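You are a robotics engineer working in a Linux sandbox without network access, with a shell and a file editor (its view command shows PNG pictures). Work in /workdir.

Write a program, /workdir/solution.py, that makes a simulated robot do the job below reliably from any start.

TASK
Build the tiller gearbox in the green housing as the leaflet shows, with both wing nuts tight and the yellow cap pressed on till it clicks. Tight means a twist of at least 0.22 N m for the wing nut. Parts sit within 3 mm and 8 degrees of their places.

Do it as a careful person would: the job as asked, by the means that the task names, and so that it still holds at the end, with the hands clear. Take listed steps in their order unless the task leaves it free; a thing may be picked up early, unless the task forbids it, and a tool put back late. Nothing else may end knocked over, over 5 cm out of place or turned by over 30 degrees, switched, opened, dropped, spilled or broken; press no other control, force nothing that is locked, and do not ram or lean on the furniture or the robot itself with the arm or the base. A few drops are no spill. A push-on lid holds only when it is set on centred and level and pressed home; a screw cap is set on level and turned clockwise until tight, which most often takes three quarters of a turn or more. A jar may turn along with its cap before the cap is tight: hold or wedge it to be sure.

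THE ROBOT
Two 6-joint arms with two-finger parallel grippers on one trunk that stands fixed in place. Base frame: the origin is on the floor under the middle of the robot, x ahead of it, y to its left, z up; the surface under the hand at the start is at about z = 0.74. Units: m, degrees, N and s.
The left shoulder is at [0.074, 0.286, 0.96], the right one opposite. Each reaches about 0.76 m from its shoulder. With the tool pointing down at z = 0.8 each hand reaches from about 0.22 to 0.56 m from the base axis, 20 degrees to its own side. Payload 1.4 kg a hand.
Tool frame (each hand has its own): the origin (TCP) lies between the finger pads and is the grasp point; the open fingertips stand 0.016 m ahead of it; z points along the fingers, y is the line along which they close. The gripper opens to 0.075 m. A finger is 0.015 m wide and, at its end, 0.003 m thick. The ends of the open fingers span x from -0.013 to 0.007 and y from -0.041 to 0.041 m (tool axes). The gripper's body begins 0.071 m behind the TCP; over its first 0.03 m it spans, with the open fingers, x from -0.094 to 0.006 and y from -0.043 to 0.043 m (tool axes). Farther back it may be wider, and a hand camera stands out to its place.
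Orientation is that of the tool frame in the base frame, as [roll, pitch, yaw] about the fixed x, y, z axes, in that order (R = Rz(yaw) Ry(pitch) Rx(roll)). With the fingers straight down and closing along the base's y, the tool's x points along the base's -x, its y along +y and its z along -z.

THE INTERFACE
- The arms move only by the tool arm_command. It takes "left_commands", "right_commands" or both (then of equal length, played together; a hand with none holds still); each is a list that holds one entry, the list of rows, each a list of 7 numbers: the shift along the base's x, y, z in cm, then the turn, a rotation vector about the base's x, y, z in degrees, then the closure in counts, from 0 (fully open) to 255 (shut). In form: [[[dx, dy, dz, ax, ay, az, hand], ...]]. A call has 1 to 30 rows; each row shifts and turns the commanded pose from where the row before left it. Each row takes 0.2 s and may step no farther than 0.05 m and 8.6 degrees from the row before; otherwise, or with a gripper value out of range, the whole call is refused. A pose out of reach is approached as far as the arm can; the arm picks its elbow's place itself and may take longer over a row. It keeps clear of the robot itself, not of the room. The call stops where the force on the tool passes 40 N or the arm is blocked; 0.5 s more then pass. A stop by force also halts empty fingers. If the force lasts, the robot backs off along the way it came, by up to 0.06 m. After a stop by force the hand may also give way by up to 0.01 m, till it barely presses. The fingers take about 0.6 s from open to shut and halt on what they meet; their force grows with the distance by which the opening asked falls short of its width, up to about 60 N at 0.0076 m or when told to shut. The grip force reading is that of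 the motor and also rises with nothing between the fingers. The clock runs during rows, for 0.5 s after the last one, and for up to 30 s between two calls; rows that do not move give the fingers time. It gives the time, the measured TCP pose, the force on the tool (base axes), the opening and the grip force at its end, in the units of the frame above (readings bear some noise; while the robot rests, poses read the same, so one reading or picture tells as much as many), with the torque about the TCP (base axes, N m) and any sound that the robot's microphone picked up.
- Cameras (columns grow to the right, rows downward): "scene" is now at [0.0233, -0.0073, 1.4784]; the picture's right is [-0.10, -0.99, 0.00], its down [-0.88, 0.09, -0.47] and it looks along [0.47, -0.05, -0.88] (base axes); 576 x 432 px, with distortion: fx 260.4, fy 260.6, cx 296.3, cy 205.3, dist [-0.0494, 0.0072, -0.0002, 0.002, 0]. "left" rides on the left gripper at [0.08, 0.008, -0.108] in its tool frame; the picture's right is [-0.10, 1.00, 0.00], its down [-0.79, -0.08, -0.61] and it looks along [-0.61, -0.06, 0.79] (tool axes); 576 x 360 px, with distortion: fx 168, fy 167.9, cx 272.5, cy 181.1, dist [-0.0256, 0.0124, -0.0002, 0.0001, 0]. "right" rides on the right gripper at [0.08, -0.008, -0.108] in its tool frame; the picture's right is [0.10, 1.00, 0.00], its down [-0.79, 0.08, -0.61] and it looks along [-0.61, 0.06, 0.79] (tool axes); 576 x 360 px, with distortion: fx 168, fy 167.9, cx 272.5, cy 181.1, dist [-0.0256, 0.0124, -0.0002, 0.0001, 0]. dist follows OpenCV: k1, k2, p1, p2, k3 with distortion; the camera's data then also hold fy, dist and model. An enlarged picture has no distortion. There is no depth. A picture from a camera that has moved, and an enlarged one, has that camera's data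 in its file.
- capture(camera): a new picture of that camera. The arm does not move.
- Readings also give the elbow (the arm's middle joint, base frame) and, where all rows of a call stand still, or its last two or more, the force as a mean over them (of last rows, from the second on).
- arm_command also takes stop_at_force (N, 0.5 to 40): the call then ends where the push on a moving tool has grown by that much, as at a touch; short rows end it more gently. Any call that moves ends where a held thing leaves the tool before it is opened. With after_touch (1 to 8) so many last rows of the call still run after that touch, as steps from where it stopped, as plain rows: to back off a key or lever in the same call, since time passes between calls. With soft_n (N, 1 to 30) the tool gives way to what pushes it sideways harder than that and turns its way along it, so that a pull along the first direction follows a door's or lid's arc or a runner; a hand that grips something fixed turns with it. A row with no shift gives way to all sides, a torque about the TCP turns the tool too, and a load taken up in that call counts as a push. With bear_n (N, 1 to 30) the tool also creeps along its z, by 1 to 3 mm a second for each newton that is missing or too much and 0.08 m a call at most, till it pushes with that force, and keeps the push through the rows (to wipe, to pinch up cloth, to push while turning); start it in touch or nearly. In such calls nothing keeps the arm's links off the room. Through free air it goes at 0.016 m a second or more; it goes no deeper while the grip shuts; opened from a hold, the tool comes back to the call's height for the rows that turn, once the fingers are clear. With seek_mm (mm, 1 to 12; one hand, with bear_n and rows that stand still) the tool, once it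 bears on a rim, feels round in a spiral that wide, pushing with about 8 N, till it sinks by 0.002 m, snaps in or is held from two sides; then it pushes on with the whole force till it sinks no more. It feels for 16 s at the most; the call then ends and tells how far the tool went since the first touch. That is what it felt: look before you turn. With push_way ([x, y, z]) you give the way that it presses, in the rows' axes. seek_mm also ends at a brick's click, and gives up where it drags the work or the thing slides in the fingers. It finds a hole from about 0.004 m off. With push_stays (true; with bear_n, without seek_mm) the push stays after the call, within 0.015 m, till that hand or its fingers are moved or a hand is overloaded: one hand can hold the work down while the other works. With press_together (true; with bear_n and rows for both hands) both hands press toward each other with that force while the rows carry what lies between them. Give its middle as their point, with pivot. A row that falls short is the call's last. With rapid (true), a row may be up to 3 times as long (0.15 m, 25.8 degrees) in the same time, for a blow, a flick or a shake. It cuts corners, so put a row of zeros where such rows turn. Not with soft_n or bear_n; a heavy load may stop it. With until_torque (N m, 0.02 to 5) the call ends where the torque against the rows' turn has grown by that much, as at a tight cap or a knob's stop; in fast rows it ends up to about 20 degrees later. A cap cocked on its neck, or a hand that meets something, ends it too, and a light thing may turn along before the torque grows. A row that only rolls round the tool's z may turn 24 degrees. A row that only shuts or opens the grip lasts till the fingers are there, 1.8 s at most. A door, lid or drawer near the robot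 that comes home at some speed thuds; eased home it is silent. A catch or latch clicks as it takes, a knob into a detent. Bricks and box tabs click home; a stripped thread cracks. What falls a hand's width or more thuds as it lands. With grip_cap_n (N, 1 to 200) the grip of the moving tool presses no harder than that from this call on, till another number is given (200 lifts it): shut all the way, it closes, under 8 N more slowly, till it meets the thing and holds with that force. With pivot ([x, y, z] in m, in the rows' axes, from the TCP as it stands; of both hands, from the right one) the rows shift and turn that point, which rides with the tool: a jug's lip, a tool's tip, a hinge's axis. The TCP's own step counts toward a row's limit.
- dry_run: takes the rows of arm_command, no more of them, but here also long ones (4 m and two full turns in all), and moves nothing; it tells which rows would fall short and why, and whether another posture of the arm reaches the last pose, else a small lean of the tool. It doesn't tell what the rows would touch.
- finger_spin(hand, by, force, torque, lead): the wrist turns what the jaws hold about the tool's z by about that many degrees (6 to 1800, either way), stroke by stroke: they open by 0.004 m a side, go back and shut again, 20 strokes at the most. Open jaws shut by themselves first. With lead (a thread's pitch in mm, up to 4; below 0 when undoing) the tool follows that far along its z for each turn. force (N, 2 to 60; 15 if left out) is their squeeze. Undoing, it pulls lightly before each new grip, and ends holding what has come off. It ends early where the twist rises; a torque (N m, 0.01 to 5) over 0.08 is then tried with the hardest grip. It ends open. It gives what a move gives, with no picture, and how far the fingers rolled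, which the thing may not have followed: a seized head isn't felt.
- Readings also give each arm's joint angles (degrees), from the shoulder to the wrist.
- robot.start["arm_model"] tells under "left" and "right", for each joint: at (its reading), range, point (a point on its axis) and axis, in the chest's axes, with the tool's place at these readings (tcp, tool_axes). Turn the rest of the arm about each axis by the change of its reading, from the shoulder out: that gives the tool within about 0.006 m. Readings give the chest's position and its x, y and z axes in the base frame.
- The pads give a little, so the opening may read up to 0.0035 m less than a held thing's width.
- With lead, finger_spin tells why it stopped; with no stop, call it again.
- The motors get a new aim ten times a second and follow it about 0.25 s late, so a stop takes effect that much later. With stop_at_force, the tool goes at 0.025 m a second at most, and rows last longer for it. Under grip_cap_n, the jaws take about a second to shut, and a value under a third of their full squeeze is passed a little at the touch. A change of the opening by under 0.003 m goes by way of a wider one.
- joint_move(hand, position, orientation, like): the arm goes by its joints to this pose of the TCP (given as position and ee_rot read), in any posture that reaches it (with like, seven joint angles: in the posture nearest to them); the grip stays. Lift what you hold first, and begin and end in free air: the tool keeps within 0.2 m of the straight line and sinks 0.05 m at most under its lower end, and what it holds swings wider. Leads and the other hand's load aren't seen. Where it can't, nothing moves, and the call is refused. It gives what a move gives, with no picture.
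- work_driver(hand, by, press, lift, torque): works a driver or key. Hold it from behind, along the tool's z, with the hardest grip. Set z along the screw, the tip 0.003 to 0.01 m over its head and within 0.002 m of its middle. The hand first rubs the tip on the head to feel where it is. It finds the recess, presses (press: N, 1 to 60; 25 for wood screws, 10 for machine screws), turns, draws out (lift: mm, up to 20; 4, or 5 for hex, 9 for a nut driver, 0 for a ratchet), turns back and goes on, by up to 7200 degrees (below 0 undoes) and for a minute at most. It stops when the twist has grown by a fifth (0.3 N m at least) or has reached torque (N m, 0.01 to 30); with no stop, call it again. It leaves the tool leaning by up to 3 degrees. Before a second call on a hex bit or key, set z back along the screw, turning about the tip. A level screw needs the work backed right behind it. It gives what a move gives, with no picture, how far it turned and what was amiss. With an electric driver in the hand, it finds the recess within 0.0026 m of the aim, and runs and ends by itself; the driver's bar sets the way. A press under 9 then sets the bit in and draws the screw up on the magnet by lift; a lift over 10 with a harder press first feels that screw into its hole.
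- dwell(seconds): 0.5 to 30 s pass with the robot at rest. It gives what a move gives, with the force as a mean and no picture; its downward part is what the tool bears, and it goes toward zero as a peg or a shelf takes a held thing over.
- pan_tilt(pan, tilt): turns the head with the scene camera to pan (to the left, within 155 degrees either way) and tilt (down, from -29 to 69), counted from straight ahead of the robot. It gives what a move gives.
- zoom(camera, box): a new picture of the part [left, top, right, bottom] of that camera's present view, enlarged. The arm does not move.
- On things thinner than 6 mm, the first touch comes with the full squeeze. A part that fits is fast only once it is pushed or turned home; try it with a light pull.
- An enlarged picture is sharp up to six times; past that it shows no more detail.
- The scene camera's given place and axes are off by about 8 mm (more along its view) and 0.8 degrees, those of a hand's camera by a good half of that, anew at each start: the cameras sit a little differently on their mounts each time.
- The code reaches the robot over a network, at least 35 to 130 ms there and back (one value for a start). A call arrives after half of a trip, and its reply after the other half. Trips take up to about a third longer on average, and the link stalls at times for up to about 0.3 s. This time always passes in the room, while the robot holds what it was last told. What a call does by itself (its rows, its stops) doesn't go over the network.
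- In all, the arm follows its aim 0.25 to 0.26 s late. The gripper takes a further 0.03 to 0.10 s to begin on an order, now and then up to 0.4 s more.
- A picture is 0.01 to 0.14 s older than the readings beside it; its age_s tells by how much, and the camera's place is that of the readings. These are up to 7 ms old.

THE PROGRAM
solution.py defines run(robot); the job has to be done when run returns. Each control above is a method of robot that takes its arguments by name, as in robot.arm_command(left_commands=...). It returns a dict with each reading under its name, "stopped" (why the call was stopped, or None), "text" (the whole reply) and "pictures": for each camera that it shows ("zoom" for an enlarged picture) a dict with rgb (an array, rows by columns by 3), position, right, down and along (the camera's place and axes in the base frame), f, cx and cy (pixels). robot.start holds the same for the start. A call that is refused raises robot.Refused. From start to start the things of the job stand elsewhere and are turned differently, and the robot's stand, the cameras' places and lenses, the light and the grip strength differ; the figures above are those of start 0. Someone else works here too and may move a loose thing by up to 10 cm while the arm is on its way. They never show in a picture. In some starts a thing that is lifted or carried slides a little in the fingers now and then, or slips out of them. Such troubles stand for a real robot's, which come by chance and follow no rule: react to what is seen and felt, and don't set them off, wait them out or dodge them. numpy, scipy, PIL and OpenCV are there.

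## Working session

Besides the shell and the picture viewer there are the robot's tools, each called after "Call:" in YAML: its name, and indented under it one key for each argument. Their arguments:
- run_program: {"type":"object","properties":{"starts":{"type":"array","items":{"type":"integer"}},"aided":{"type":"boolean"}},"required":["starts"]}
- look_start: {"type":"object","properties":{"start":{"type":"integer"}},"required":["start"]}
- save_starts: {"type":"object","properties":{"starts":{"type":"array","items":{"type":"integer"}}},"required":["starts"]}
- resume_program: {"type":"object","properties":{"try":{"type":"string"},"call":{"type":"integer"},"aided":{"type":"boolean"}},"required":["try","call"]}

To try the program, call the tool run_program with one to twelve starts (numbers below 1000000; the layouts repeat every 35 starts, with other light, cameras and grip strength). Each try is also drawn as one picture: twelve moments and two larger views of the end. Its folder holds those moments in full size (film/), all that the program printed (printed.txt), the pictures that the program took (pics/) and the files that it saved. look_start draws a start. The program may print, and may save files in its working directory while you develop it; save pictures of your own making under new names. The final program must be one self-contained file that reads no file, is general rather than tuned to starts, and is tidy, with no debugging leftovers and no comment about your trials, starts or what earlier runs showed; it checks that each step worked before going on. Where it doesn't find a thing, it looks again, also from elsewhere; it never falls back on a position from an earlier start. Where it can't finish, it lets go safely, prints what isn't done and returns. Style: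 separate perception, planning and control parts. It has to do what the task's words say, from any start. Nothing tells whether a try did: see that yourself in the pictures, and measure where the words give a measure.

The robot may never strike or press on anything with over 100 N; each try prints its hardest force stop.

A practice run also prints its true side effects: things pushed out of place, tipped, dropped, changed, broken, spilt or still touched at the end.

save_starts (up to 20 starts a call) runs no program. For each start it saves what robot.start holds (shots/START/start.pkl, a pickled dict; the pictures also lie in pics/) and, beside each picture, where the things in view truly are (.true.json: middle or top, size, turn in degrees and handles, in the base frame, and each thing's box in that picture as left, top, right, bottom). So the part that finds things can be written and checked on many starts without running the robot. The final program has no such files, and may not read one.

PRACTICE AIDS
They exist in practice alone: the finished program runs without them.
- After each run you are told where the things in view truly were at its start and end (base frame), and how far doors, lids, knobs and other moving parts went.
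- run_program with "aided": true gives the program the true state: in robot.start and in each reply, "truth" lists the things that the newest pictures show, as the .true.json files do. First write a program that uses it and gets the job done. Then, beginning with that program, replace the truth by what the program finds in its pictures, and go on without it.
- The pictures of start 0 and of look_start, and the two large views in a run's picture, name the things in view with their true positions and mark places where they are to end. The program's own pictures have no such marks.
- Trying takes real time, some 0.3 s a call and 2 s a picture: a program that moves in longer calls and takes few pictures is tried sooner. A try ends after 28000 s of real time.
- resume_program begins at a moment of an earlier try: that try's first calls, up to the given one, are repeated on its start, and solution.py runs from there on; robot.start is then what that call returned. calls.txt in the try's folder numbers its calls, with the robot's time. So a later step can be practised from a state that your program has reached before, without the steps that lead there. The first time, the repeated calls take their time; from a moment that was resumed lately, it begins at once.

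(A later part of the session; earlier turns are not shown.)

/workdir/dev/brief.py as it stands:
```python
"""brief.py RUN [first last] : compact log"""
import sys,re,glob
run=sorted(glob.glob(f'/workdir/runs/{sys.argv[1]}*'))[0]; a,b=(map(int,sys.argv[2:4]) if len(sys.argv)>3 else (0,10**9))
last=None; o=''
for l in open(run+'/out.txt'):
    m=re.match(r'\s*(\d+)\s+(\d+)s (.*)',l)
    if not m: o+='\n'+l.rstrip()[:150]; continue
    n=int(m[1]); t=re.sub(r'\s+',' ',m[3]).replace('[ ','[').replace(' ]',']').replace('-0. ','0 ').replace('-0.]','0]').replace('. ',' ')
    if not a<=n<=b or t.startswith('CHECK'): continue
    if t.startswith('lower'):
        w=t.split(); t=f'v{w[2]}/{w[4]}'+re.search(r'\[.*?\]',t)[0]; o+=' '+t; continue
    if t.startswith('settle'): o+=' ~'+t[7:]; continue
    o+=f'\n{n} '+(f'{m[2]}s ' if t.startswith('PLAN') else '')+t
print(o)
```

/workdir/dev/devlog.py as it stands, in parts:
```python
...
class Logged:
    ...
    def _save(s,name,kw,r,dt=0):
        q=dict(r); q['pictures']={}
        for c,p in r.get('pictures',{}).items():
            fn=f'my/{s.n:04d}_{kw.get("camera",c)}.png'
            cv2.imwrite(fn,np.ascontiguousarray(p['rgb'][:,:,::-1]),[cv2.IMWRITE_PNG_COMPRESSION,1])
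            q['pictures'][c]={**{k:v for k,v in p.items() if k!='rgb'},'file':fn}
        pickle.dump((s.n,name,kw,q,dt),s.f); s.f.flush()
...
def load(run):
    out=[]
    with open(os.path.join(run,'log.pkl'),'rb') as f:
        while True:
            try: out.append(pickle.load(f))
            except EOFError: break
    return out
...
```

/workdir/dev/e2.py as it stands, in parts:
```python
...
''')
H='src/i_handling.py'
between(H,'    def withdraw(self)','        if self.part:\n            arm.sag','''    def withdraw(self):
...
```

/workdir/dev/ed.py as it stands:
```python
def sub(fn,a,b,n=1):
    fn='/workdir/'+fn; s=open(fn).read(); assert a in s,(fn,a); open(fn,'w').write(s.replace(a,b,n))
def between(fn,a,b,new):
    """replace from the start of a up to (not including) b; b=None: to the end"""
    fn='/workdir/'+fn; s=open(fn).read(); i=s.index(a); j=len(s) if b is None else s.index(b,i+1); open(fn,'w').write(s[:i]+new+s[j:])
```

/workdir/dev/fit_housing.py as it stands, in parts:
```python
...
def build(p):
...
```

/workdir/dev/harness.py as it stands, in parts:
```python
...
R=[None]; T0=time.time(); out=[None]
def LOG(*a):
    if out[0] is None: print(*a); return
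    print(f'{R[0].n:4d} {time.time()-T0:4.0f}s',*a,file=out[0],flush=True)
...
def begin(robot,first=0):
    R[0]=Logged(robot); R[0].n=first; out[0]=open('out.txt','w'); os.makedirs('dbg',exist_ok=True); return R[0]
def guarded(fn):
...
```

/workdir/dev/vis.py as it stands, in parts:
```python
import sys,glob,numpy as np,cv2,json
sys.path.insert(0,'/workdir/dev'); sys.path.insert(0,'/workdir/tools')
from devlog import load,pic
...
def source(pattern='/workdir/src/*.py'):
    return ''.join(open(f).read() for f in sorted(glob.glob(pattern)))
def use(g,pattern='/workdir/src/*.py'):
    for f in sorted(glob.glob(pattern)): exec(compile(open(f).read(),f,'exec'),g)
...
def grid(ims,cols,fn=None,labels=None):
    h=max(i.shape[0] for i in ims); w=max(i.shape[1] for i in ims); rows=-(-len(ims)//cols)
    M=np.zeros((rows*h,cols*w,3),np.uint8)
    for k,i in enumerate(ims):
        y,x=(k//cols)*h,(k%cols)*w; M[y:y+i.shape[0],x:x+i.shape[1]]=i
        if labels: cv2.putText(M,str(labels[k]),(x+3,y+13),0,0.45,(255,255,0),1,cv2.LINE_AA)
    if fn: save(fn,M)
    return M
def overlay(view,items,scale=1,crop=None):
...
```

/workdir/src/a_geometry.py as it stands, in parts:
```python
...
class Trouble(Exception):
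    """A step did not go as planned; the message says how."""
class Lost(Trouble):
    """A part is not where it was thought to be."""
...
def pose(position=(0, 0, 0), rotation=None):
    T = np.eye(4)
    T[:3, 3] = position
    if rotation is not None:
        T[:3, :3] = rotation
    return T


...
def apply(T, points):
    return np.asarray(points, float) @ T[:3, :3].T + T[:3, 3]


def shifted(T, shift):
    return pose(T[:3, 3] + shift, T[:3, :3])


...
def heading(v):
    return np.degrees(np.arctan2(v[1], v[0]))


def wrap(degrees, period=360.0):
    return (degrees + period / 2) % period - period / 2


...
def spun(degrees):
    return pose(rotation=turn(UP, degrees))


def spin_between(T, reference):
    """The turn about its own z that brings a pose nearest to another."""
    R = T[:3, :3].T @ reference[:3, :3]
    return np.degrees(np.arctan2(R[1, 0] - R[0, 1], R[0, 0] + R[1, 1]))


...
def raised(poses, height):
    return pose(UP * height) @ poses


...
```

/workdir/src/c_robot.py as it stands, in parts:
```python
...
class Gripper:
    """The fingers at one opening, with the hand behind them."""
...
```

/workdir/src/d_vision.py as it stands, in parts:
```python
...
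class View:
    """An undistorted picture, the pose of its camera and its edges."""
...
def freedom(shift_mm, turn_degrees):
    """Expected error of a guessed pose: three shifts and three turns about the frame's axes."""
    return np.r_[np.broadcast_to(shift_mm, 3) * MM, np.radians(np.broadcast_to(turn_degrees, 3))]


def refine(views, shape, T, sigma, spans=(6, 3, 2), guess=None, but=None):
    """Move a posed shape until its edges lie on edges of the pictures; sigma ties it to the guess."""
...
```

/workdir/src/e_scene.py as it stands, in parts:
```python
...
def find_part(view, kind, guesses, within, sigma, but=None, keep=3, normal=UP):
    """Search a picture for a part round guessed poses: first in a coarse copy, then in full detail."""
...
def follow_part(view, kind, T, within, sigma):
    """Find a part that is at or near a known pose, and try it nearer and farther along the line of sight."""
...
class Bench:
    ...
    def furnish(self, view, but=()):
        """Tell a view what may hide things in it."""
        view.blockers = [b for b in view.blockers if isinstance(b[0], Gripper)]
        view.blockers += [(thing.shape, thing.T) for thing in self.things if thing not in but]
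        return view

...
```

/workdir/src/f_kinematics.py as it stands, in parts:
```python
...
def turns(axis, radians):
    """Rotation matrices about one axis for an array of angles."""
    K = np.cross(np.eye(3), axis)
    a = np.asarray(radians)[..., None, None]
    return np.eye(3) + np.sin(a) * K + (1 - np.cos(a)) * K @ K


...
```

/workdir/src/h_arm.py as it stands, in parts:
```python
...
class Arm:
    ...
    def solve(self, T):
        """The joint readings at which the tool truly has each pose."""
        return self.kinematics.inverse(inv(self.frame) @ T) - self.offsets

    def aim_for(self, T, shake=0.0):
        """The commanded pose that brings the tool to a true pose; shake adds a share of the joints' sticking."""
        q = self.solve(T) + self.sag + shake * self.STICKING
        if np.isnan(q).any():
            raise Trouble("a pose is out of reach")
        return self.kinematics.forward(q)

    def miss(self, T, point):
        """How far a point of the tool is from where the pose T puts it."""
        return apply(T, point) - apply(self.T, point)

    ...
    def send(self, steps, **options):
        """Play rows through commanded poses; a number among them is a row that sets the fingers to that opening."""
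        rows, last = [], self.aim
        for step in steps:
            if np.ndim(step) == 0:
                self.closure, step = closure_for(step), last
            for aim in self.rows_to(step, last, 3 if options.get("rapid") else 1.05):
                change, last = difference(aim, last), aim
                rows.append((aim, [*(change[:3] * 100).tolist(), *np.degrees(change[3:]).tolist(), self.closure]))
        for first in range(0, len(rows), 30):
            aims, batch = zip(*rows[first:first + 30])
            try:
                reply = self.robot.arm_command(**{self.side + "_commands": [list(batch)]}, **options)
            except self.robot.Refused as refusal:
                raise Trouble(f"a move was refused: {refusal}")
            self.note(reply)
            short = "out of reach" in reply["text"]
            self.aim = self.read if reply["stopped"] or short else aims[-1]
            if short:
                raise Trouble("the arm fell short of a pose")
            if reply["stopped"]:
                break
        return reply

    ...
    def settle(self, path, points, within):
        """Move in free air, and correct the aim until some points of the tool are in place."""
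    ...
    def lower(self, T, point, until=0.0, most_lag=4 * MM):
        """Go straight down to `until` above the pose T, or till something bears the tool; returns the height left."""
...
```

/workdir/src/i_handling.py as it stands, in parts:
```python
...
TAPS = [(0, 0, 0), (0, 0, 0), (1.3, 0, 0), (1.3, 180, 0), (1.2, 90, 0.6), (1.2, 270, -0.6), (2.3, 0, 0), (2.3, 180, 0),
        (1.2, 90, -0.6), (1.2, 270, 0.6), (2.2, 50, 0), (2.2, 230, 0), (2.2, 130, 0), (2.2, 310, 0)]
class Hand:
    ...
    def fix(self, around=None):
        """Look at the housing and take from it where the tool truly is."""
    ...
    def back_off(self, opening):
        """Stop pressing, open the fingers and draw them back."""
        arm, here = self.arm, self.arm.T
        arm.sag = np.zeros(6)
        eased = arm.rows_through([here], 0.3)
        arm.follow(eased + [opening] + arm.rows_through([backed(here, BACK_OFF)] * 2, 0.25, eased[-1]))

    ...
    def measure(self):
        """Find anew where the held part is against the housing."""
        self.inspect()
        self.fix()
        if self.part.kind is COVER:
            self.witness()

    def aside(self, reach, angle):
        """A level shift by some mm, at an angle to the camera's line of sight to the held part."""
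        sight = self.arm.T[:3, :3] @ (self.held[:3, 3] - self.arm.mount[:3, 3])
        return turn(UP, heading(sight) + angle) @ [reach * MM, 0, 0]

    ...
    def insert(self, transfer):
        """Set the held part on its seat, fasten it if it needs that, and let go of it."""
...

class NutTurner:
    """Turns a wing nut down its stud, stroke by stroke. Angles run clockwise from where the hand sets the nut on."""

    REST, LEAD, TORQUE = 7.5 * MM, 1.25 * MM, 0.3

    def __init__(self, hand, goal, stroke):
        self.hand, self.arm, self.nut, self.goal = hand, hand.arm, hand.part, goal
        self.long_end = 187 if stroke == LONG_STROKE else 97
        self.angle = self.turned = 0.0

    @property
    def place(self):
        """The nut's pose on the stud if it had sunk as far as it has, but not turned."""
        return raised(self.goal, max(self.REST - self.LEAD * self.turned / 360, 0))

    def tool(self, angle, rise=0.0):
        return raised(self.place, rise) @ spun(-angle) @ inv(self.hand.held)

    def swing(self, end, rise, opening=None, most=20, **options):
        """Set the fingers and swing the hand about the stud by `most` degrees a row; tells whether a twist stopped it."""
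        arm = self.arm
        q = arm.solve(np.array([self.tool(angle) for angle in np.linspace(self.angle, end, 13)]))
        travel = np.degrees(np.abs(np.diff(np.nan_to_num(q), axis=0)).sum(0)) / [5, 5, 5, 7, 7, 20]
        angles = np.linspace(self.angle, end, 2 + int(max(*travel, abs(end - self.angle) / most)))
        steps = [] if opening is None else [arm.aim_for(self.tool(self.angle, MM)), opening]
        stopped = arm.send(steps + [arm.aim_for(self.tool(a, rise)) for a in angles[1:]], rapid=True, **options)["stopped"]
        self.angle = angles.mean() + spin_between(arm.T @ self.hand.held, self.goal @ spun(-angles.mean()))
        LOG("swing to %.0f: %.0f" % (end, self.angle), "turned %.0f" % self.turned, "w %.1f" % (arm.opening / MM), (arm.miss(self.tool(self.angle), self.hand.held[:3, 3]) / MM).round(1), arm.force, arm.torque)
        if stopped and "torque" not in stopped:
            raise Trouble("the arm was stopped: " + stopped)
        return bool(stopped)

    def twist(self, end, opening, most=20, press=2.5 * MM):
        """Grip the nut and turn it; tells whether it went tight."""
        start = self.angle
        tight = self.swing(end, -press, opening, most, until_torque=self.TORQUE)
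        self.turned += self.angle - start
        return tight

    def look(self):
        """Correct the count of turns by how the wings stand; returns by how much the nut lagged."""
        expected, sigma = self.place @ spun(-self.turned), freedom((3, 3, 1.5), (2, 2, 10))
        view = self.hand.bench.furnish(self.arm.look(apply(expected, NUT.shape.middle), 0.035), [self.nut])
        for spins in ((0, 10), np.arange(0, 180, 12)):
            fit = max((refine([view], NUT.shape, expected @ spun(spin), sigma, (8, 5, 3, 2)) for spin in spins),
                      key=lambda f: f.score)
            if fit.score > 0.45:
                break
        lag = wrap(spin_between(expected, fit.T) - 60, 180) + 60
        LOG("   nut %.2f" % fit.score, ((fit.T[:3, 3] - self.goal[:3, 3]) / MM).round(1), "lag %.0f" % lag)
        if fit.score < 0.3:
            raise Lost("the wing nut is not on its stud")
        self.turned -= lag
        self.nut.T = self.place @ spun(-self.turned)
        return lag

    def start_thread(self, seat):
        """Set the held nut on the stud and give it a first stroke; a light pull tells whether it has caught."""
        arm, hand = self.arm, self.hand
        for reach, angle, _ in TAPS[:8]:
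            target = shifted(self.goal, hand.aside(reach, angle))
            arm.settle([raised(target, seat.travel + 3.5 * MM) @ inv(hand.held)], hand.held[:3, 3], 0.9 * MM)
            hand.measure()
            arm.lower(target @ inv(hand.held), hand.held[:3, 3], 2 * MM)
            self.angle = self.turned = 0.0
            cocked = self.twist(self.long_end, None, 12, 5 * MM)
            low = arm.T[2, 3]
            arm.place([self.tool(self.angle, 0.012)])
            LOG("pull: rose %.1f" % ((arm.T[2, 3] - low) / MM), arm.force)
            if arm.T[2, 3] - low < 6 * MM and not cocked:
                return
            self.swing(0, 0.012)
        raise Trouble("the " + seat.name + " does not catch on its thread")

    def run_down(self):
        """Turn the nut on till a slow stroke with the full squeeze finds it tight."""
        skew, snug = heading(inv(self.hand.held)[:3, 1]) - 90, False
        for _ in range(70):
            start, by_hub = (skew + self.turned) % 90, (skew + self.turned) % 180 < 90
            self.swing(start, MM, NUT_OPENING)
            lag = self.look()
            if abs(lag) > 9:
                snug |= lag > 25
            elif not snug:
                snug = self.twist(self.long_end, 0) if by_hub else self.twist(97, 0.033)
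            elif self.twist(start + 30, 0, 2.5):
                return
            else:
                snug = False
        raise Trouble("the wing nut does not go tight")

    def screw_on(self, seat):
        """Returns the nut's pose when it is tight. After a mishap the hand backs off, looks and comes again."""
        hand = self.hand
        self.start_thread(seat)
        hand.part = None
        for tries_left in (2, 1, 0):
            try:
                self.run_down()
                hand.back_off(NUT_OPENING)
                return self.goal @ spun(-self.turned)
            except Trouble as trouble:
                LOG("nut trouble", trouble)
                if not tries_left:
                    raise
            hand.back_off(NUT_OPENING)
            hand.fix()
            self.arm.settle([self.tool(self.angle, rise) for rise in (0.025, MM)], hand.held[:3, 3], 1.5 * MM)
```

```bash
cd /workdir; cat dev/vis.py; cat > dev/replay.py <<'EOF'
"""Replay of a recorded run through its own source: replay.play(RUN, hook) ; hook(g) may patch the module."""
import sys,os,glob,types,numpy as np,cv2
sys.path.insert(0,'/workdir/dev')
import devlog
class Done(BaseException): pass
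class Robot:
    class Refused(Exception): pass
    def __init__(s,run,last=10**9):
        s.run=run; s.log=devlog.load(run); s.n=0; s.last=last; s.start=s.reply(0)
    def reply(s,n):
        r=dict(s.log[n][3]); r['pictures']={c:{**p,'rgb':cv2.imread(os.path.join(s.run,p['file']))[:,:,::-1].copy()} for c,p in r['pictures'].items()}; return r
    def __getattr__(s,name):
        def call(**kw):
            s.n+=1
            if s.n>=len(s.log) or s.n>s.last: raise Done()
            assert s.log[s.n][1]==name,(s.n,name,s.log[s.n][1]); return s.reply(s.n)
        return call
def play(name,hook=None,last=10**9,src=None,log=False):
    run=sorted(glob.glob(f'/workdir/runs/{name}*'))[0]
    gen=types.ModuleType('gen'); sys.modules['gen']=gen; g=gen.__dict__
    text=open(run+'/src.txt').read() if src is None else ''.join(open(f).read() for f in sorted(glob.glob(src+'/*.py')))
    exec(compile(text,'gen','exec'),g)
    robot=Robot(run,last); g['LOG']=(lambda *a: print(robot.n,*a,flush=True)) if log else (lambda *a: None)
    if hook: hook(g,robot)
    try: g['run'](robot)
    except Done: pass
    return g,robot
EOF
cat > dev/r1.py <<'EOF'
import sys,pickle; sys.path.insert(0,'/workdir/dev')
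import replay
out=[]
def hook(g,robot):
    look=g['NutTurner'].look
    def spy(self):
        expected=self.place@g['spun'](-self.turned); al=self.arm.look
        def grab(*a):
            v=al(*a); out.append((robot.n,dict(rgb=v.rgb,f=v.f,cx=v.centre[0],cy=v.centre[1]),v.pose.copy(),expected,self.goal,self.arm.T,self.arm.opening,[(t.kind.name if t.kind else None,t.T) for t in self.hand.bench.things if t is not self.nut])); return v
        self.arm.look=grab
        try: return look(self)
        finally: del self.arm.look
    g['NutTurner'].look=spy
replay.play('024_start3',hook,src='/workdir/keep/src_024')
pickle.dump(out,open('/workdir/keep/nutviews.pkl','wb')); print(len(out))
EOF
time python3 dev/r1.py
```

```text
import sys,glob,numpy as np,cv2,json
sys.path.insert(0,'/workdir/dev'); sys.path.insert(0,'/workdir/tools')
from devlog import load,pic
np.set_printoptions(precision=3,suppress=True,linewidth=200)
def source(pattern='/workdir/src/*.py'):
    return ''.join(open(f).read() for f in sorted(glob.glob(pattern)))
def use(g,pattern='/workdir/src/*.py'):
    for f in sorted(glob.glob(pattern)): exec(compile(open(f).read(),f,'exec'),g)
def rectify(p,z,x0,x1,y0,y1,res):
    """top view: rows = -x, cols = -y"""
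    X,Y=np.meshgrid(np.arange(x1,x0,-res),np.arange(y1,y0,-res),indexing='ij')
    d=np.dstack([X,Y,np.full_like(X,z)])-p['position']
    w=d@p['along']; u=d@p['right']/w*p['f']+p['cx']; v=d@p['down']/w*p['f']+p['cy']
    return cv2.remap(p['rgb'],u.astype('f'),v.astype('f'),cv2.INTER_CUBIC)
def save(fn,rgb): cv2.imwrite(fn,np.ascontiguousarray(rgb[:,:,::-1]))
def grid(ims,cols,fn=None,labels=None):
    h=max(i.shape[0] for i in ims); w=max(i.shape[1] for i in ims); rows=-(-len(ims)//cols)
    M=np.zeros((rows*h,cols*w,3),np.uint8)
    for k,i in enumerate(ims):
        y,x=(k//cols)*h,(k%cols)*w; M[y:y+i.shape[0],x:x+i.shape[1]]=i
        if labels: cv2.putText(M,str(labels[k]),(x+3,y+13),0,0.45,(255,255,0),1,cv2.LINE_AA)
    if fn: save(fn,M)
    return M
def overlay(view,items,scale=1,crop=None):
    im=cv2.resize(view.rgb,None,fx=scale,fy=scale,interpolation=cv2.INTER_CUBIC) if scale!=1 else view.rgb.copy()
    cols=[(255,0,255),(0,255,255),(255,0,0),(0,255,0),(0,0,255),(255,255,0)]
    allp=[]
    for k,(shape,T) in enumerate(items):
        _,px,_=view.edges_of(shape,T,T); allp.append(px)
        for u,v in px: cv2.circle(im,(int(((u+.5)*scale-.5)*16),int(((v+.5)*scale-.5)*16)),10,cols[k%6],-1,cv2.LINE_AA,4)
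    if crop is not None and len(allp[0]):
        c=((allp[0].min(0)+allp[0].max(0))/2*scale).astype(int); w,h=crop
        x=int(np.clip(c[0]-w//2,0,max(im.shape[1]-w,0))); y=int(np.clip(c[1]-h//2,0,max(im.shape[0]-h,0))); im=im[y:y+h,x:x+w]
    return im
The gearbox is built.
39
real	3m15.568s
user	2m59.253s
sys	0m1.353s
```

```bash
cd /workdir; cat > dev/r2.py <<'EOF'
import sys,pickle,time; sys.path.insert(0,'/workdir/dev')
import vis; vis.use(globals()); LOG=lambda *a:None
kinds={k.name:k for k in (*SMALL_KINDS,COVER,GASKET)}
ims=[]
for n,p,P,expected,goal,T,op,things in pickle.load(open('keep/nutviews.pkl','rb')):
    view=View(p,P); view.blockers=[(Gripper(op),T)]+[(kinds[k].shape,t) for k,t in things if k]
    sigma=freedom((3,3,1.5),(2,2,10))
    t=time.time()
    a=max((refine([view],NUT.shape,expected@spun(s),sigma,(8,5,3,2)) for s in (0,10)),key=lambda f:f.score); t1=time.time()
    b=max((follow_part(view,NUT,expected@spun(s),0.005,sigma) for s in (0,10)),key=lambda f:f.score); t2=time.time()
    c=find_part(view,NUT,[expected@spun(s) for s in np.arange(0,180,9)],0.006,sigma,keep=5,normal=None); t3=time.time()
    f=lambda x:'%.2f %s %4.0f'%(x.score,((x.T[:3,3]-goal[:3,3])/MM).round(1),wrap(spin_between(expected,x.T)-60,180)+60)
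    if a.score<0.5 or abs(a.score-c.score)>0.06: print(n,f(a),'|',f(b),'|',f(c),'t %.1f %.1f %.1f'%(t1-t,t2-t1,t3-t2))
    if n in (351,359,442,368): ims+=[vis.overlay(view,[(NUT.shape,c.T)])]
import os; os.system('rm -f view/*'); vis.grid(ims,2,'view/a.png')
EOF
python3 dev/r2.py
```

```text
315 0.54 [ 0.2 -0.7  8.4]    0 | 0.54 [ 0.2 -0.7  8.4]    0 | 0.40 [1.2 0.6 7. ]   -2 t 0.2 0.8 0.6
324 0.54 [ 0.4 -0.7  6.6]    0 | 0.54 [ 0.3 -0.9  6.9]    0 | 0.43 [1.2 0.5 5.3]   -2 t 0.2 0.8 0.6
327 0.49 [ 0.7 -0.2  5.3]   -0 | 0.55 [ 0.2 -1.1  6.3]    0 | 0.55 [ 0.4 -0.7  5.9]    0 t 0.3 1.1 0.7
348 0.50 [ 0.1 -0.8  1.5]    1 | 0.50 [ 0.1 -0.7  1.4]    1 | 0.49 [0.5 0.1 0.7]    1 t 0.2 0.9 0.7
351 0.23 [ 0.5 -0.3 -0.5]   10 | 0.33 [ 1.1 -0.4 -0.8]    7 | 0.50 [ 1.1 -0.4 -0.8]   16 t 0.2 1.1 0.7
357 0.30 [0.3 0.1 0.8]    7 | 0.31 [ 2.5  1.5 -1.3]    8 | 0.49 [ 0.1 -0.2  1.2]   16 t 0.2 1.1 0.7
359 0.30 [ 0.3  0.  -0.7]    0 | 0.47 [0.5 0.2 1.7]    0 | 0.47 [0.4 0.  1.8]   -0 t 0.2 1.1 0.6
368 0.26 [-0.7 -0.2  0.4]   11 | 0.27 [-1.  -0.2  0.6]   20 | 0.50 [-1.  -0.1  0.8]   40 t 0.2 1.0 0.5
411 0.59 [-0.3  0.2  3.2]    2 | 0.59 [-0.3  0.2  3.2]    2 | 0.53 [-0.4  0.4  2.8]    2 t 0.2 0.7 0.6
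417 0.61 [-0.5 -0.1  2.5]    1 | 0.62 [-0.6 -0.   2.5]    1 | 0.55 [-0.8  0.2  1.9]    1 t 0.2 0.6 0.4
420 0.60 [-0.2 -0.3  1.8]    1 | 0.60 [-0.2 -0.3  1.8]    1 | 0.53 [-0.6  0.1  1.1]    1 t 0.2 0.5 0.8
423 0.60 [-0.1  0.6  1.3]    1 | 0.60 [-0.1  0.5  1.4]    1 | 0.54 [-0.5  0.9  0.6]    1 t 0.2 0.6 0.5
426 0.62 [0.1 0.6 1.4]    1 | 0.62 [0.3 0.4 1.6]    1 | 0.55 [-0.2  0.9  0.8]    1 t 0.2 0.5 0.5
429 0.61 [0.7 0.  1.2]    0 | 0.61 [0.7 0.  1.2]    0 | 0.54 [0.4 0.5 0.4]    0 t 0.3 0.8 0.7
432 0.31 [-0.1 -0.3 -0.4]    8 | 0.35 [-0.8 -2.2  2.1]    1 | 0.57 [-0.7 -1.9  1.7]   20 t 0.2 0.8 0.6
437 0.26 [ 0.2 -0.6 -0.6]   11 | 0.35 [ 0.2 -1.3 -0.2]   13 | 0.50 [ 0.1 -0.7 -0.5]   25 t 0.2 1.0 0.5
442 0.15 [ 0.  -0.3 -0.2]    0 | 0.27 [-0.5  1.3 -0.8]   12 | 0.56 [-1.8 -0.2  1.6]   36 t 0.2 0.9 0.6
447 0.26 [ 0.8 -0.1 -0.3]   17 | 0.31 [ 1.1 -0.2 -0.5]   22 | 0.58 [ 0.1 -1.6  1.5]   36 t 0.1 0.8 0.6
452 0.31 [ 0.4 -0.7  0.8]   12 | 0.35 [ 0.8  0.1 -0.3]   16 | 0.60 [ 0.  -0.9  1.1]   30 t 0.2 0.8 0.5
```

View /workdir/view/a.png

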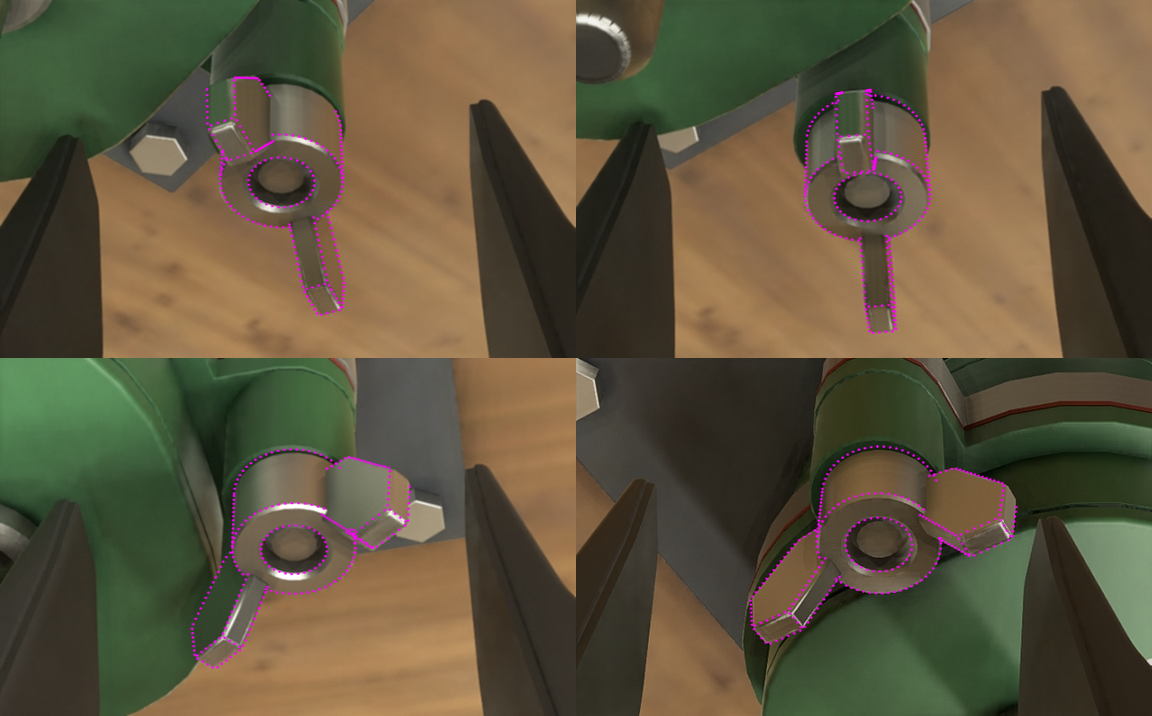

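```bash
cd /workdir; cat > /tmp/e1.py <<'EOF'
import sys; sys.path.insert(0,'/workdir/dev')
from ed import *
sub('src/h_arm.py','rows.append((aim, [*(change[:3] * 100).tolist(), *np.degrees(change[3:]).tolist(), self.closure]))',
 'rows.append((aim, [*np.r_[change[:3] * 100, np.degrees(change[3:])].round(5).tolist(), self.closure]))')
between('src/i_handling.py','class NutTurner:',None,'''class NutTurner:
    """Turns a wing nut down its stud, stroke by stroke. Angles run clockwise from where the hand sets the nut on."""

    REST, LEAD, TORQUE = 7.5 * MM, 1.25 * MM, 0.4

    def __init__(self, hand, goal, stroke):
        self.hand, self.arm, self.nut, self.goal = hand, hand.arm, hand.part, goal
        self.stroke, self.long_end = stroke, 187 if stroke == LONG_STROKE else 97
        self.angle = self.turned = 0.0
        self.snug = False

    @property
    def place(self):
        """The nut's pose on the stud if it had sunk as far as it has, but not turned."""
        return raised(self.goal, max(self.REST - self.LEAD * self.turned / 360, 0))

    @property
    def hub_angle(self):
        """The hand's angle at which the fingers stand along the wings; a quarter turn from it they face their tips."""
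        return (heading(inv(self.hand.held)[:3, 1]) - 90 + self.turned) % 180

    def tool(self, angle, rise=0.0):
        return raised(self.place, rise) @ spun(-angle) @ inv(self.hand.held)

    def swing(self, end, rise, first=(), most=20, **options):
        """After some first steps, swing the hand about the stud by `most` degrees a row; tells whether a twist stopped it."""
        arm = self.arm
        q = arm.solve(np.array([self.tool(angle) for angle in np.linspace(self.angle, end, 13)]))
        travel = np.degrees(np.abs(np.diff(np.nan_to_num(q), axis=0)).sum(0)) / [5, 5, 5, 7, 7, 20]
        angles = np.linspace(self.angle, end, 2 + int(max(*travel, abs(end - self.angle) / most)))
        stopped = arm.send([*first, *(arm.aim_for(self.tool(a, rise)) for a in angles[1:])], rapid=True, **options)["stopped"]
        self.angle = angles.mean() + spin_between(arm.T @ self.hand.held, self.goal @ spun(-angles.mean()))
        LOG("swing to %.0f: %.0f" % (end, self.angle), "turned %.0f" % self.turned, "w %.1f" % (arm.opening / MM), (arm.miss(self.tool(self.angle), self.hand.held[:3, 3]) / MM).round(1), arm.force, arm.torque)
        if stopped and "torque" not in stopped:
            raise Trouble("the arm was stopped: " + stopped)
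        return bool(stopped)

    def twist(self, end, opening, most=20, press=2.5 * MM):
        """Grip the nut and turn it; tells whether the torque stopped the hand, which goes by the first row that turns."""
        start = self.angle
        tight = self.swing(end, -press, [opening], most, until_torque=self.TORQUE)
        self.turned += self.angle - start
        return tight

    def look(self):
        """Correct the count of turns by how the wings stand; returns by how much the nut lagged, None if it is not seen."""
        expected, sigma = self.place @ spun(-self.turned), freedom((3, 3, 1.5), (2, 2, 10))
        view = self.hand.bench.furnish(self.arm.look(apply(expected, NUT.shape.middle), 0.035), [self.nut])
        fit = follow_part(view, NUT, expected, 0.005, sigma)
        if fit.score < 0.47:
            guesses = [expected @ spun(spin) for spin in np.arange(0, 180, 9)]
            fit = max(fit, find_part(view, NUT, guesses, 0.006, sigma, keep=5, normal=None), key=lambda f: f.score)
        lag = wrap(spin_between(expected, fit.T) - 60, 180) + 60
        LOG("   nut %.2f" % fit.score, ((fit.T[:3, 3] - self.goal[:3, 3]) / MM).round(1), "lag %.0f" % lag)
        if fit.score < 0.33:
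            return None
        self.turned -= lag
        self.nut.T = self.place @ spun(-self.turned)
        return lag

    def regrip(self):
        """Let go, and swing the open fingers back to the hub or the wings' tips; returns by how much the nut had lagged."""
        lagged, askew = 0.0, 0
        for _ in range(6):
            self.swing(self.hub_angle % 90 + askew, MM, [self.arm.aim_for(self.tool(self.angle, MM)), NUT_OPENING])
            lag = self.look()
            lagged += lag or 0
            if lag is not None and abs(lag) < 9 and not askew:
                return lagged
            askew = 0 if lag is not None else askew + 10
        raise Lost("the wing nut is not on its stud")

    def start_thread(self, seat):
        """Set the held nut on the stud and give it a first stroke; a light pull tells whether it has caught."""
        arm, hand = self.arm, self.hand
        for reach, angle, _ in TAPS[:8]:
            target = shifted(self.goal, hand.aside(reach, angle))
            arm.settle([raised(target, seat.travel + 3.5 * MM) @ inv(hand.held)], hand.held[:3, 3], 0.9 * MM)
            hand.measure()
            arm.lower(target @ inv(hand.held), hand.held[:3, 3], 2 * MM)
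            self.angle = self.turned = 0.0
            cocked = self.twist(self.long_end, 0, 12, 5 * MM)
            low = arm.T[2, 3]
            arm.place([self.tool(self.angle, 0.012)])
            LOG("pull: rose %.1f" % ((arm.T[2, 3] - low) / MM), arm.force)
            if arm.T[2, 3] - low < 6 * MM and not cocked:
                return
            self.swing(0, 0.012)
        raise Trouble("the " + seat.name + " does not catch on its thread")

    def run_down(self):
        """Turn the nut on till it is snug, and then till it withstands a slow stroke with the full squeeze."""
        self.regrip()
        for _ in range(50):
            if not self.snug:
                by_hub = abs(wrap(self.angle - self.hub_angle, 180)) < 45
                self.snug = self.twist(self.long_end, 0) if by_hub else self.twist(97, 0.033)
                self.snug |= self.regrip() > 25
            elif self.twist(min(self.angle + 70, self.stroke), 0, 4) or self.regrip() > 20:
                return
            else:
                self.snug = False
        raise Trouble("the wing nut does not go tight")

    def screw_on(self, seat):
        """Returns the nut's pose when it is tight. After a mishap the hand backs off, looks and comes again."""
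        hand = self.hand
        self.start_thread(seat)
        hand.part = None
        for tries_left in (2, 1, 0):
            try:
                self.run_down()
                hand.back_off(NUT_OPENING)
                return self.goal @ spun(-self.turned)
            except Trouble as trouble:
                LOG("nut trouble", trouble)
                if not tries_left:
                    raise
            hand.back_off(NUT_OPENING)
            hand.fix()
            self.arm.settle([self.tool(self.angle, rise) for rise in (0.025, MM)], hand.held[:3, 3], 1.5 * MM)
''')
sub('dev/harness.py',"R[0]=Logged(robot);","open('src.txt','w').write(vis.source()); R[0]=Logged(robot);")
EOF
python3 /tmp/e1.py
cat > dev/build.py <<'EOF'
"""Build the self-contained solution from src: build.py [OUT]"""
import sys,re,ast; sys.path.insert(0,'/workdir/dev')
import vis
lines=[l for l in vis.source().splitlines(True) if 'LOG(' not in l]
text=''.join(lines)
text=re.sub(r'except Trouble as trouble:\n(\s+)if not tries_left',r'except Trouble:\n\1if not tries_left',text)
ast.parse(text); assert 'LOG' not in text
open(sys.argv[1] if len(sys.argv)>1 else '/workdir/solution.py','w').write(text); print(len(lines),'lines')
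EOF
python3 dev/build.py /tmp/sol.py; grep -n "LOG(" src/*.py | grep -v "^\S*:\s*LOG(" | cut -c1-120; cat solution.py
```

```text
2180 lines
src/h_arm.py:76:        if reply.get("heard") or reply.get("stopped"): LOG("HEARD", reply.get("heard"), str(reply.get("s
import sys
sys.path.insert(0,'/workdir/dev')
import harness as h
def run(robot):
    robot=h.begin(robot)
    h.guarded(lambda: h.g['run'](robot))
```

Call:
run_program:
  starts: [2]

```text
start 2: the program ran to its end; ended at 1031 s after 394 calls; force stops 0; side effects: none; picture: runs/025_start2/film.png
truly, at the start (base frame, m): flanged bush middle [0.308, -0.131, 0.751], turned 79.0 degrees; flanged bush middle [0.521, -0.263, 0.76], turned 128.0 degrees; flanged bush middle [0.431, -0.216, 0.76], turned 136.0 degrees; input pinion middle [0.459, -0.272, 0.789], turned 132.0 degrees; double gear middle [0.391, -0.438, 0.772], turned -142.0 degrees; output gear middle [0.507, -0.1, 0.775], turned 167.0 degrees; dowel pin middle [0.376, -0.103, 0.76], turned -29.0 degrees; red housing gasket middle [0.3, 0.28, 0.758], turned -90.0 degrees; gear cover middle [0.615, 0.347, 0.761], turned 72.0 degrees; wing nut middle [0.294, 0.043, 0.749], turned 161.0 degrees; wing nut middle [0.294, -0.026, 0.749], turned 129.0 degrees; yellow blanking cap middle [0.581, -0.178, 0.745], turned 58.0 degrees
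truly, at the end (base frame, m): flanged bush middle [0.42, -0.058, 0.765], turned 176.0 degrees; flanged bush middle [0.42, 0.031, 0.765], turned 37.0 degrees; flanged bush middle [0.421, -0.012, 0.765], turned 89.0 degrees; input pinion middle [0.42, 0.031, 0.797], turned 61.0 degrees; double gear middle [0.421, -0.012, 0.789], turned 150.0 degrees; output gear middle [0.507, -0.1, 0.775], turned 167.0 degrees; dowel pin middle [0.376, -0.103, 0.76], turned -29.0 degrees; dowel pin middle [0.658, -0.333, 0.752], turned -91.0 degrees; red housing gasket middle [0.3, 0.28, 0.758], turned -90.0 degrees; gear cover middle [0.615, 0.347, 0.761], turned 72.0 degrees; wing nut middle [0.294, 0.043, 0.749], turned 161.0 degrees; wing nut middle [0.294, -0.026, 0.749], turned 129.0 degrees; yellow blanking cap middle [0.581, -0.178, 0.745], turned 58.0 degrees
At the output bush: the output bush does not go in.
At the output gear: no hand can take the output gear to its place.
At the output gear: no hand can take the output gear to its place.
At the output gear: no hand can take the output gear to its place.
At the output gear: no hand can take the output gear to its place.
At the output gear: no hand can take the output gear to its place.
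At the output gear: no hand can take the output gear to its place.
At the output gear: no hand can take the output gear to its place.
At the output gear: no hand can take the output gear to its place.
Not done: output gear, far dowel, near dowel, gasket, cover, left wing nut, right wing nut, cap
```

```bash
cd /workdir; ls runs | tail -2; python3 dev/brief.py 025 | grep -E "PLAN|TROUBLE|stock|scanned|HEARD|Trace|Error|housing|check|held up|gripped" | cut -c1-260
```

```text
024_start3
025_start2
13 housing [0.422 -0.032 0.74] -90.3 leaflet 0.80 [0.02 0.314 0.136] 3
30 stock gasket 0.77 [0.304 0.269 0.758] t1; cover 0.71 [0.619 0.334 0.762] t0; wing nut 0.57 [0.297 -0.037 0.75] t1; wing nut 0.60 [0.296 0.032 0.75] t1; bush 0.67 [0.433 -0.228 0.76] t1; double gear 0.66 [0.391 -0.451 0.773] t0; dowel 0.75 [0.659 -0.347 0.75
38 scanned [0.524 -0.13 0.746] ['output gear']
47 scanned [0.493 0.038 0.75] ['output gear']
50 scanned [0.662 0.146 0.75] ['output gear']
52 scanned [0.2 0.25 0.74] ['output gear']
54 scanned [0.2 0.05 0.74] ['output gear']
57 scanned [0.2 -0.15 0.74] ['output gear']
59 scanned [0.2 -0.35 0.74] ['output gear']
61 scanned [0.2 -0.55 0.74] ['output gear']
61 594s PLAN input bush right cost 0.7 bush [0.523 -0.277 0.76] lean 0 
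65 gripped 24.5 of 25.6
82 check 0.70 292 [0.8 0.4 -0.5 -0.2 0.1 0]
82 674s PLAN middle bush right cost 0.7 bush [0.433 -0.228 0.76] lean 1 
88 gripped 24.5 of 25.6
102 check 0.71 293 [0.9 0.3 0.5 0 -0.4 0]
102 934s PLAN output bush left cost 12.5 bush [0.31 -0.142 0.751] lean 45 [0.39 0.409 0.756]
110 gripped 16.8 of 17.7
120 1021s PLAN output bush left cost 4.8 bush [0.386 0.421 0.752] lean 31 
127 gripped 24.4 of 25.6
138 held up at 14.4 ~[-0.6 -0.4 -1.2]
142 held up at 14.1 ~[0.1 1 0.4] ~[1.1 -1 0.4] ~[0.3 1.7 -1.] ~[0.1 -0.2 -0.3] v14.0/10.0[-1.2 0.9]
147 held up at 14.0 ~[-0.6 -0.7 0.4] ~[-0.4 0.3 -1.] v14.4/10.7[-1.4 1.8] v13.9/3.7[-4.5 5.]
151 held up at 13.9 ~[-0.5 -0.2 0.4] v14.1/9.3[-1.7 2.8]
153 held up at 14.1 ~[0.7 -0.3 0.6] v14.2/9.1[-2.2 2.6]
155 held up at 14.2 ~[-0.4 0.6 -0.5] v14.3/10.2[-1.9 1.6]
157 held up at 14.3 ~[-0.6 0.5 -0.2] v13.3/9.9[-0.2 1.] v12.5/2.9[-0.6 2.3]
160 held up at 12.5 ~[0.3 -0.9 0.5] ~[0.8 1.2 0.1] ~[-1 0 0.8] ~[-0.7 0.7 -1.5] v14.3/11.2[-0.8 0.3] v14.3/4.2[-5.2 4.4]
166 held up at 14.3 ~[-0.2 -0.1 0] v13.8/9.7[0 0.3]
168 held up at 13.8 ~[-0.2 -0.1 0.2] v14.4/9.5[-1.8 1.7]
170 held up at 14.4 ~[0 0.7 -0.9] v13.5/10.6[-0.2 0.9] v13.0/3.6[-0.6 1.1]
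173 held up at 13.0 ~[-0.9 0.3 -1.] ~[0.7 -0.2 1.2] v13.7/8.5[-2 2.5]
176 held up at 13.7 ~[0.5 1 -0.3] ~[0.1 -0.7 0.9] v14.2/8.8[-2 1.7]
179 held up at 14.2 ~[-0.4 -0.2 -0.3] v14.1/10.0[-1 1.2]
181 held up at 14.1 ~[0.7 0.3 0.5] v14.3/9.2[-2 1.3]
183 held up at 14.3
183 TROUBLE output bush the output bush does not go in ~[-1 0.6 -1.9] v4.7/2.9[-0.1 -0.7] v0.3/-4.1[-0.5 0.9]
209 stock gasket 0.76 [0.304 0.269 0.758] t1; cover 0.71 [0.619 0.334 0.762] t0; wing nut 0.57 [0.297 -0.037 0.75] t1; wing nut 0.60 [0.296 0.032 0.75] t1; bush 0.68 [0.247 0 0.751] t1; double gear 0.66 [0.391 -0.451 0.773] t0; dowel 0.75 [0.659 -0.347 0.752] 
209 1360s PLAN output bush right cost 2.0 bush [0.247 0 0.751] lean 10 
216 gripped 24.6 of 25.6
230 check 0.72 297 [-0.8 0.4 -0.9 -0.3 -0.6 0]
230 1426s PLAN input pinion right cost 0.7 input pinion [0.46 -0.285 0.79] lean 1 
234 gripped 10.9 of 11.9
250 check 0.63 230 [-0.3 1.9 0.2 1.3 0.6 29.8]
250 1478s PLAN double gear right cost 0.7 double gear [0.391 -0.451 0.773] lean 0 
256 gripped 11.5 of 11.9
274 check 0.71 351 [1.8 0 0.3 -0.6 -0.3 0]
274 TROUBLE output gear no hand can take the output gear to its place
292 stock gasket 0.76 [0.304 0.269 0.758] t1; cover 0.71 [0.619 0.334 0.762] t0; wing nut 0.57 [0.297 -0.037 0.75] t1; wing nut 0.60 [0.296 0.032 0.75] t1; dowel 0.74 [0.659 -0.347 0.752] t2; cap 0.73 [0.582 -0.191 0.746] t0; dowel 0.57 [0.524 -0.13 0.746] t95
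292 TROUBLE output gear no hand can take the output gear to its place
309 stock gasket 0.76 [0.304 0.269 0.758] t1; cover 0.71 [0.619 0.334 0.762] t0; wing nut 0.57 [0.297 -0.037 0.75] t1; wing nut 0.60 [0.296 0.032 0.75] t1; dowel 0.75 [0.659 -0.347 0.752] t2; cap 0.73 [0.582 -0.191 0.746] t0; dowel 0.57 [0.524 -0.13 0.746] t95
309 TROUBLE output gear no hand can take the output gear to its place
326 stock gasket 0.76 [0.304 0.269 0.758] t1; cover 0.71 [0.619 0.334 0.762] t0; wing nut 0.57 [0.297 -0.037 0.75] t1; wing nut 0.60 [0.296 0.032 0.75] t1; dowel 0.75 [0.659 -0.347 0.752] t2; cap 0.72 [0.582 -0.191 0.746] t0; dowel 0.57 [0.524 -0.13 0.746] t95
326 TROUBLE output gear no hand can take the output gear to its place
343 stock gasket 0.76 [0.304 0.269 0.758] t1; cover 0.71 [0.619 0.334 0.762] t0; wing nut 0.57 [0.297 -0.037 0.75] t1; wing nut 0.60 [0.296 0.032 0.75] t1; dowel 0.75 [0.659 -0.347 0.752] t2; cap 0.73 [0.582 -0.191 0.746] t0; dowel 0.57 [0.524 -0.13 0.746] t95
343 TROUBLE output gear no hand can take the output gear to its place
360 stock gasket 0.76 [0.304 0.269 0.758] t1; cover 0.71 [0.619 0.334 0.762] t0; wing nut 0.57 [0.297 -0.037 0.75] t1; wing nut 0.60 [0.296 0.032 0.75] t1; dowel 0.75 [0.659 -0.347 0.752] t2; cap 0.73 [0.582 -0.191 0.746] t0; dowel 0.57 [0.524 -0.13 0.746] t95
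360 TROUBLE output gear no hand can take the output gear to its place
377 stock gasket 0.76 [0.304 0.269 0.758] t1; cover 0.71 [0.619 0.334 0.762] t0; wing nut 0.57 [0.297 -0.037 0.75] t1; wing nut 0.60 [0.296 0.032 0.75] t1; dowel 0.75 [0.659 -0.347 0.752] t2; cap 0.73 [0.582 -0.191 0.746] t0; dowel 0.57 [0.524 -0.13 0.746] t95
377 TROUBLE output gear no hand can take the output gear to its place
394 stock gasket 0.76 [0.304 0.269 0.758] t1; cover 0.71 [0.619 0.334 0.762] t0; wing nut 0.57 [0.297 -0.037 0.75] t1; wing nut 0.60 [0.296 0.032 0.75] t1; dowel 0.75 [0.659 -0.347 0.752] t2; cap 0.73 [0.582 -0.191 0.746] t0; dowel 0.57 [0.524 -0.13 0.746] t95
394 TROUBLE output gear no hand can take the output gear to its place
```

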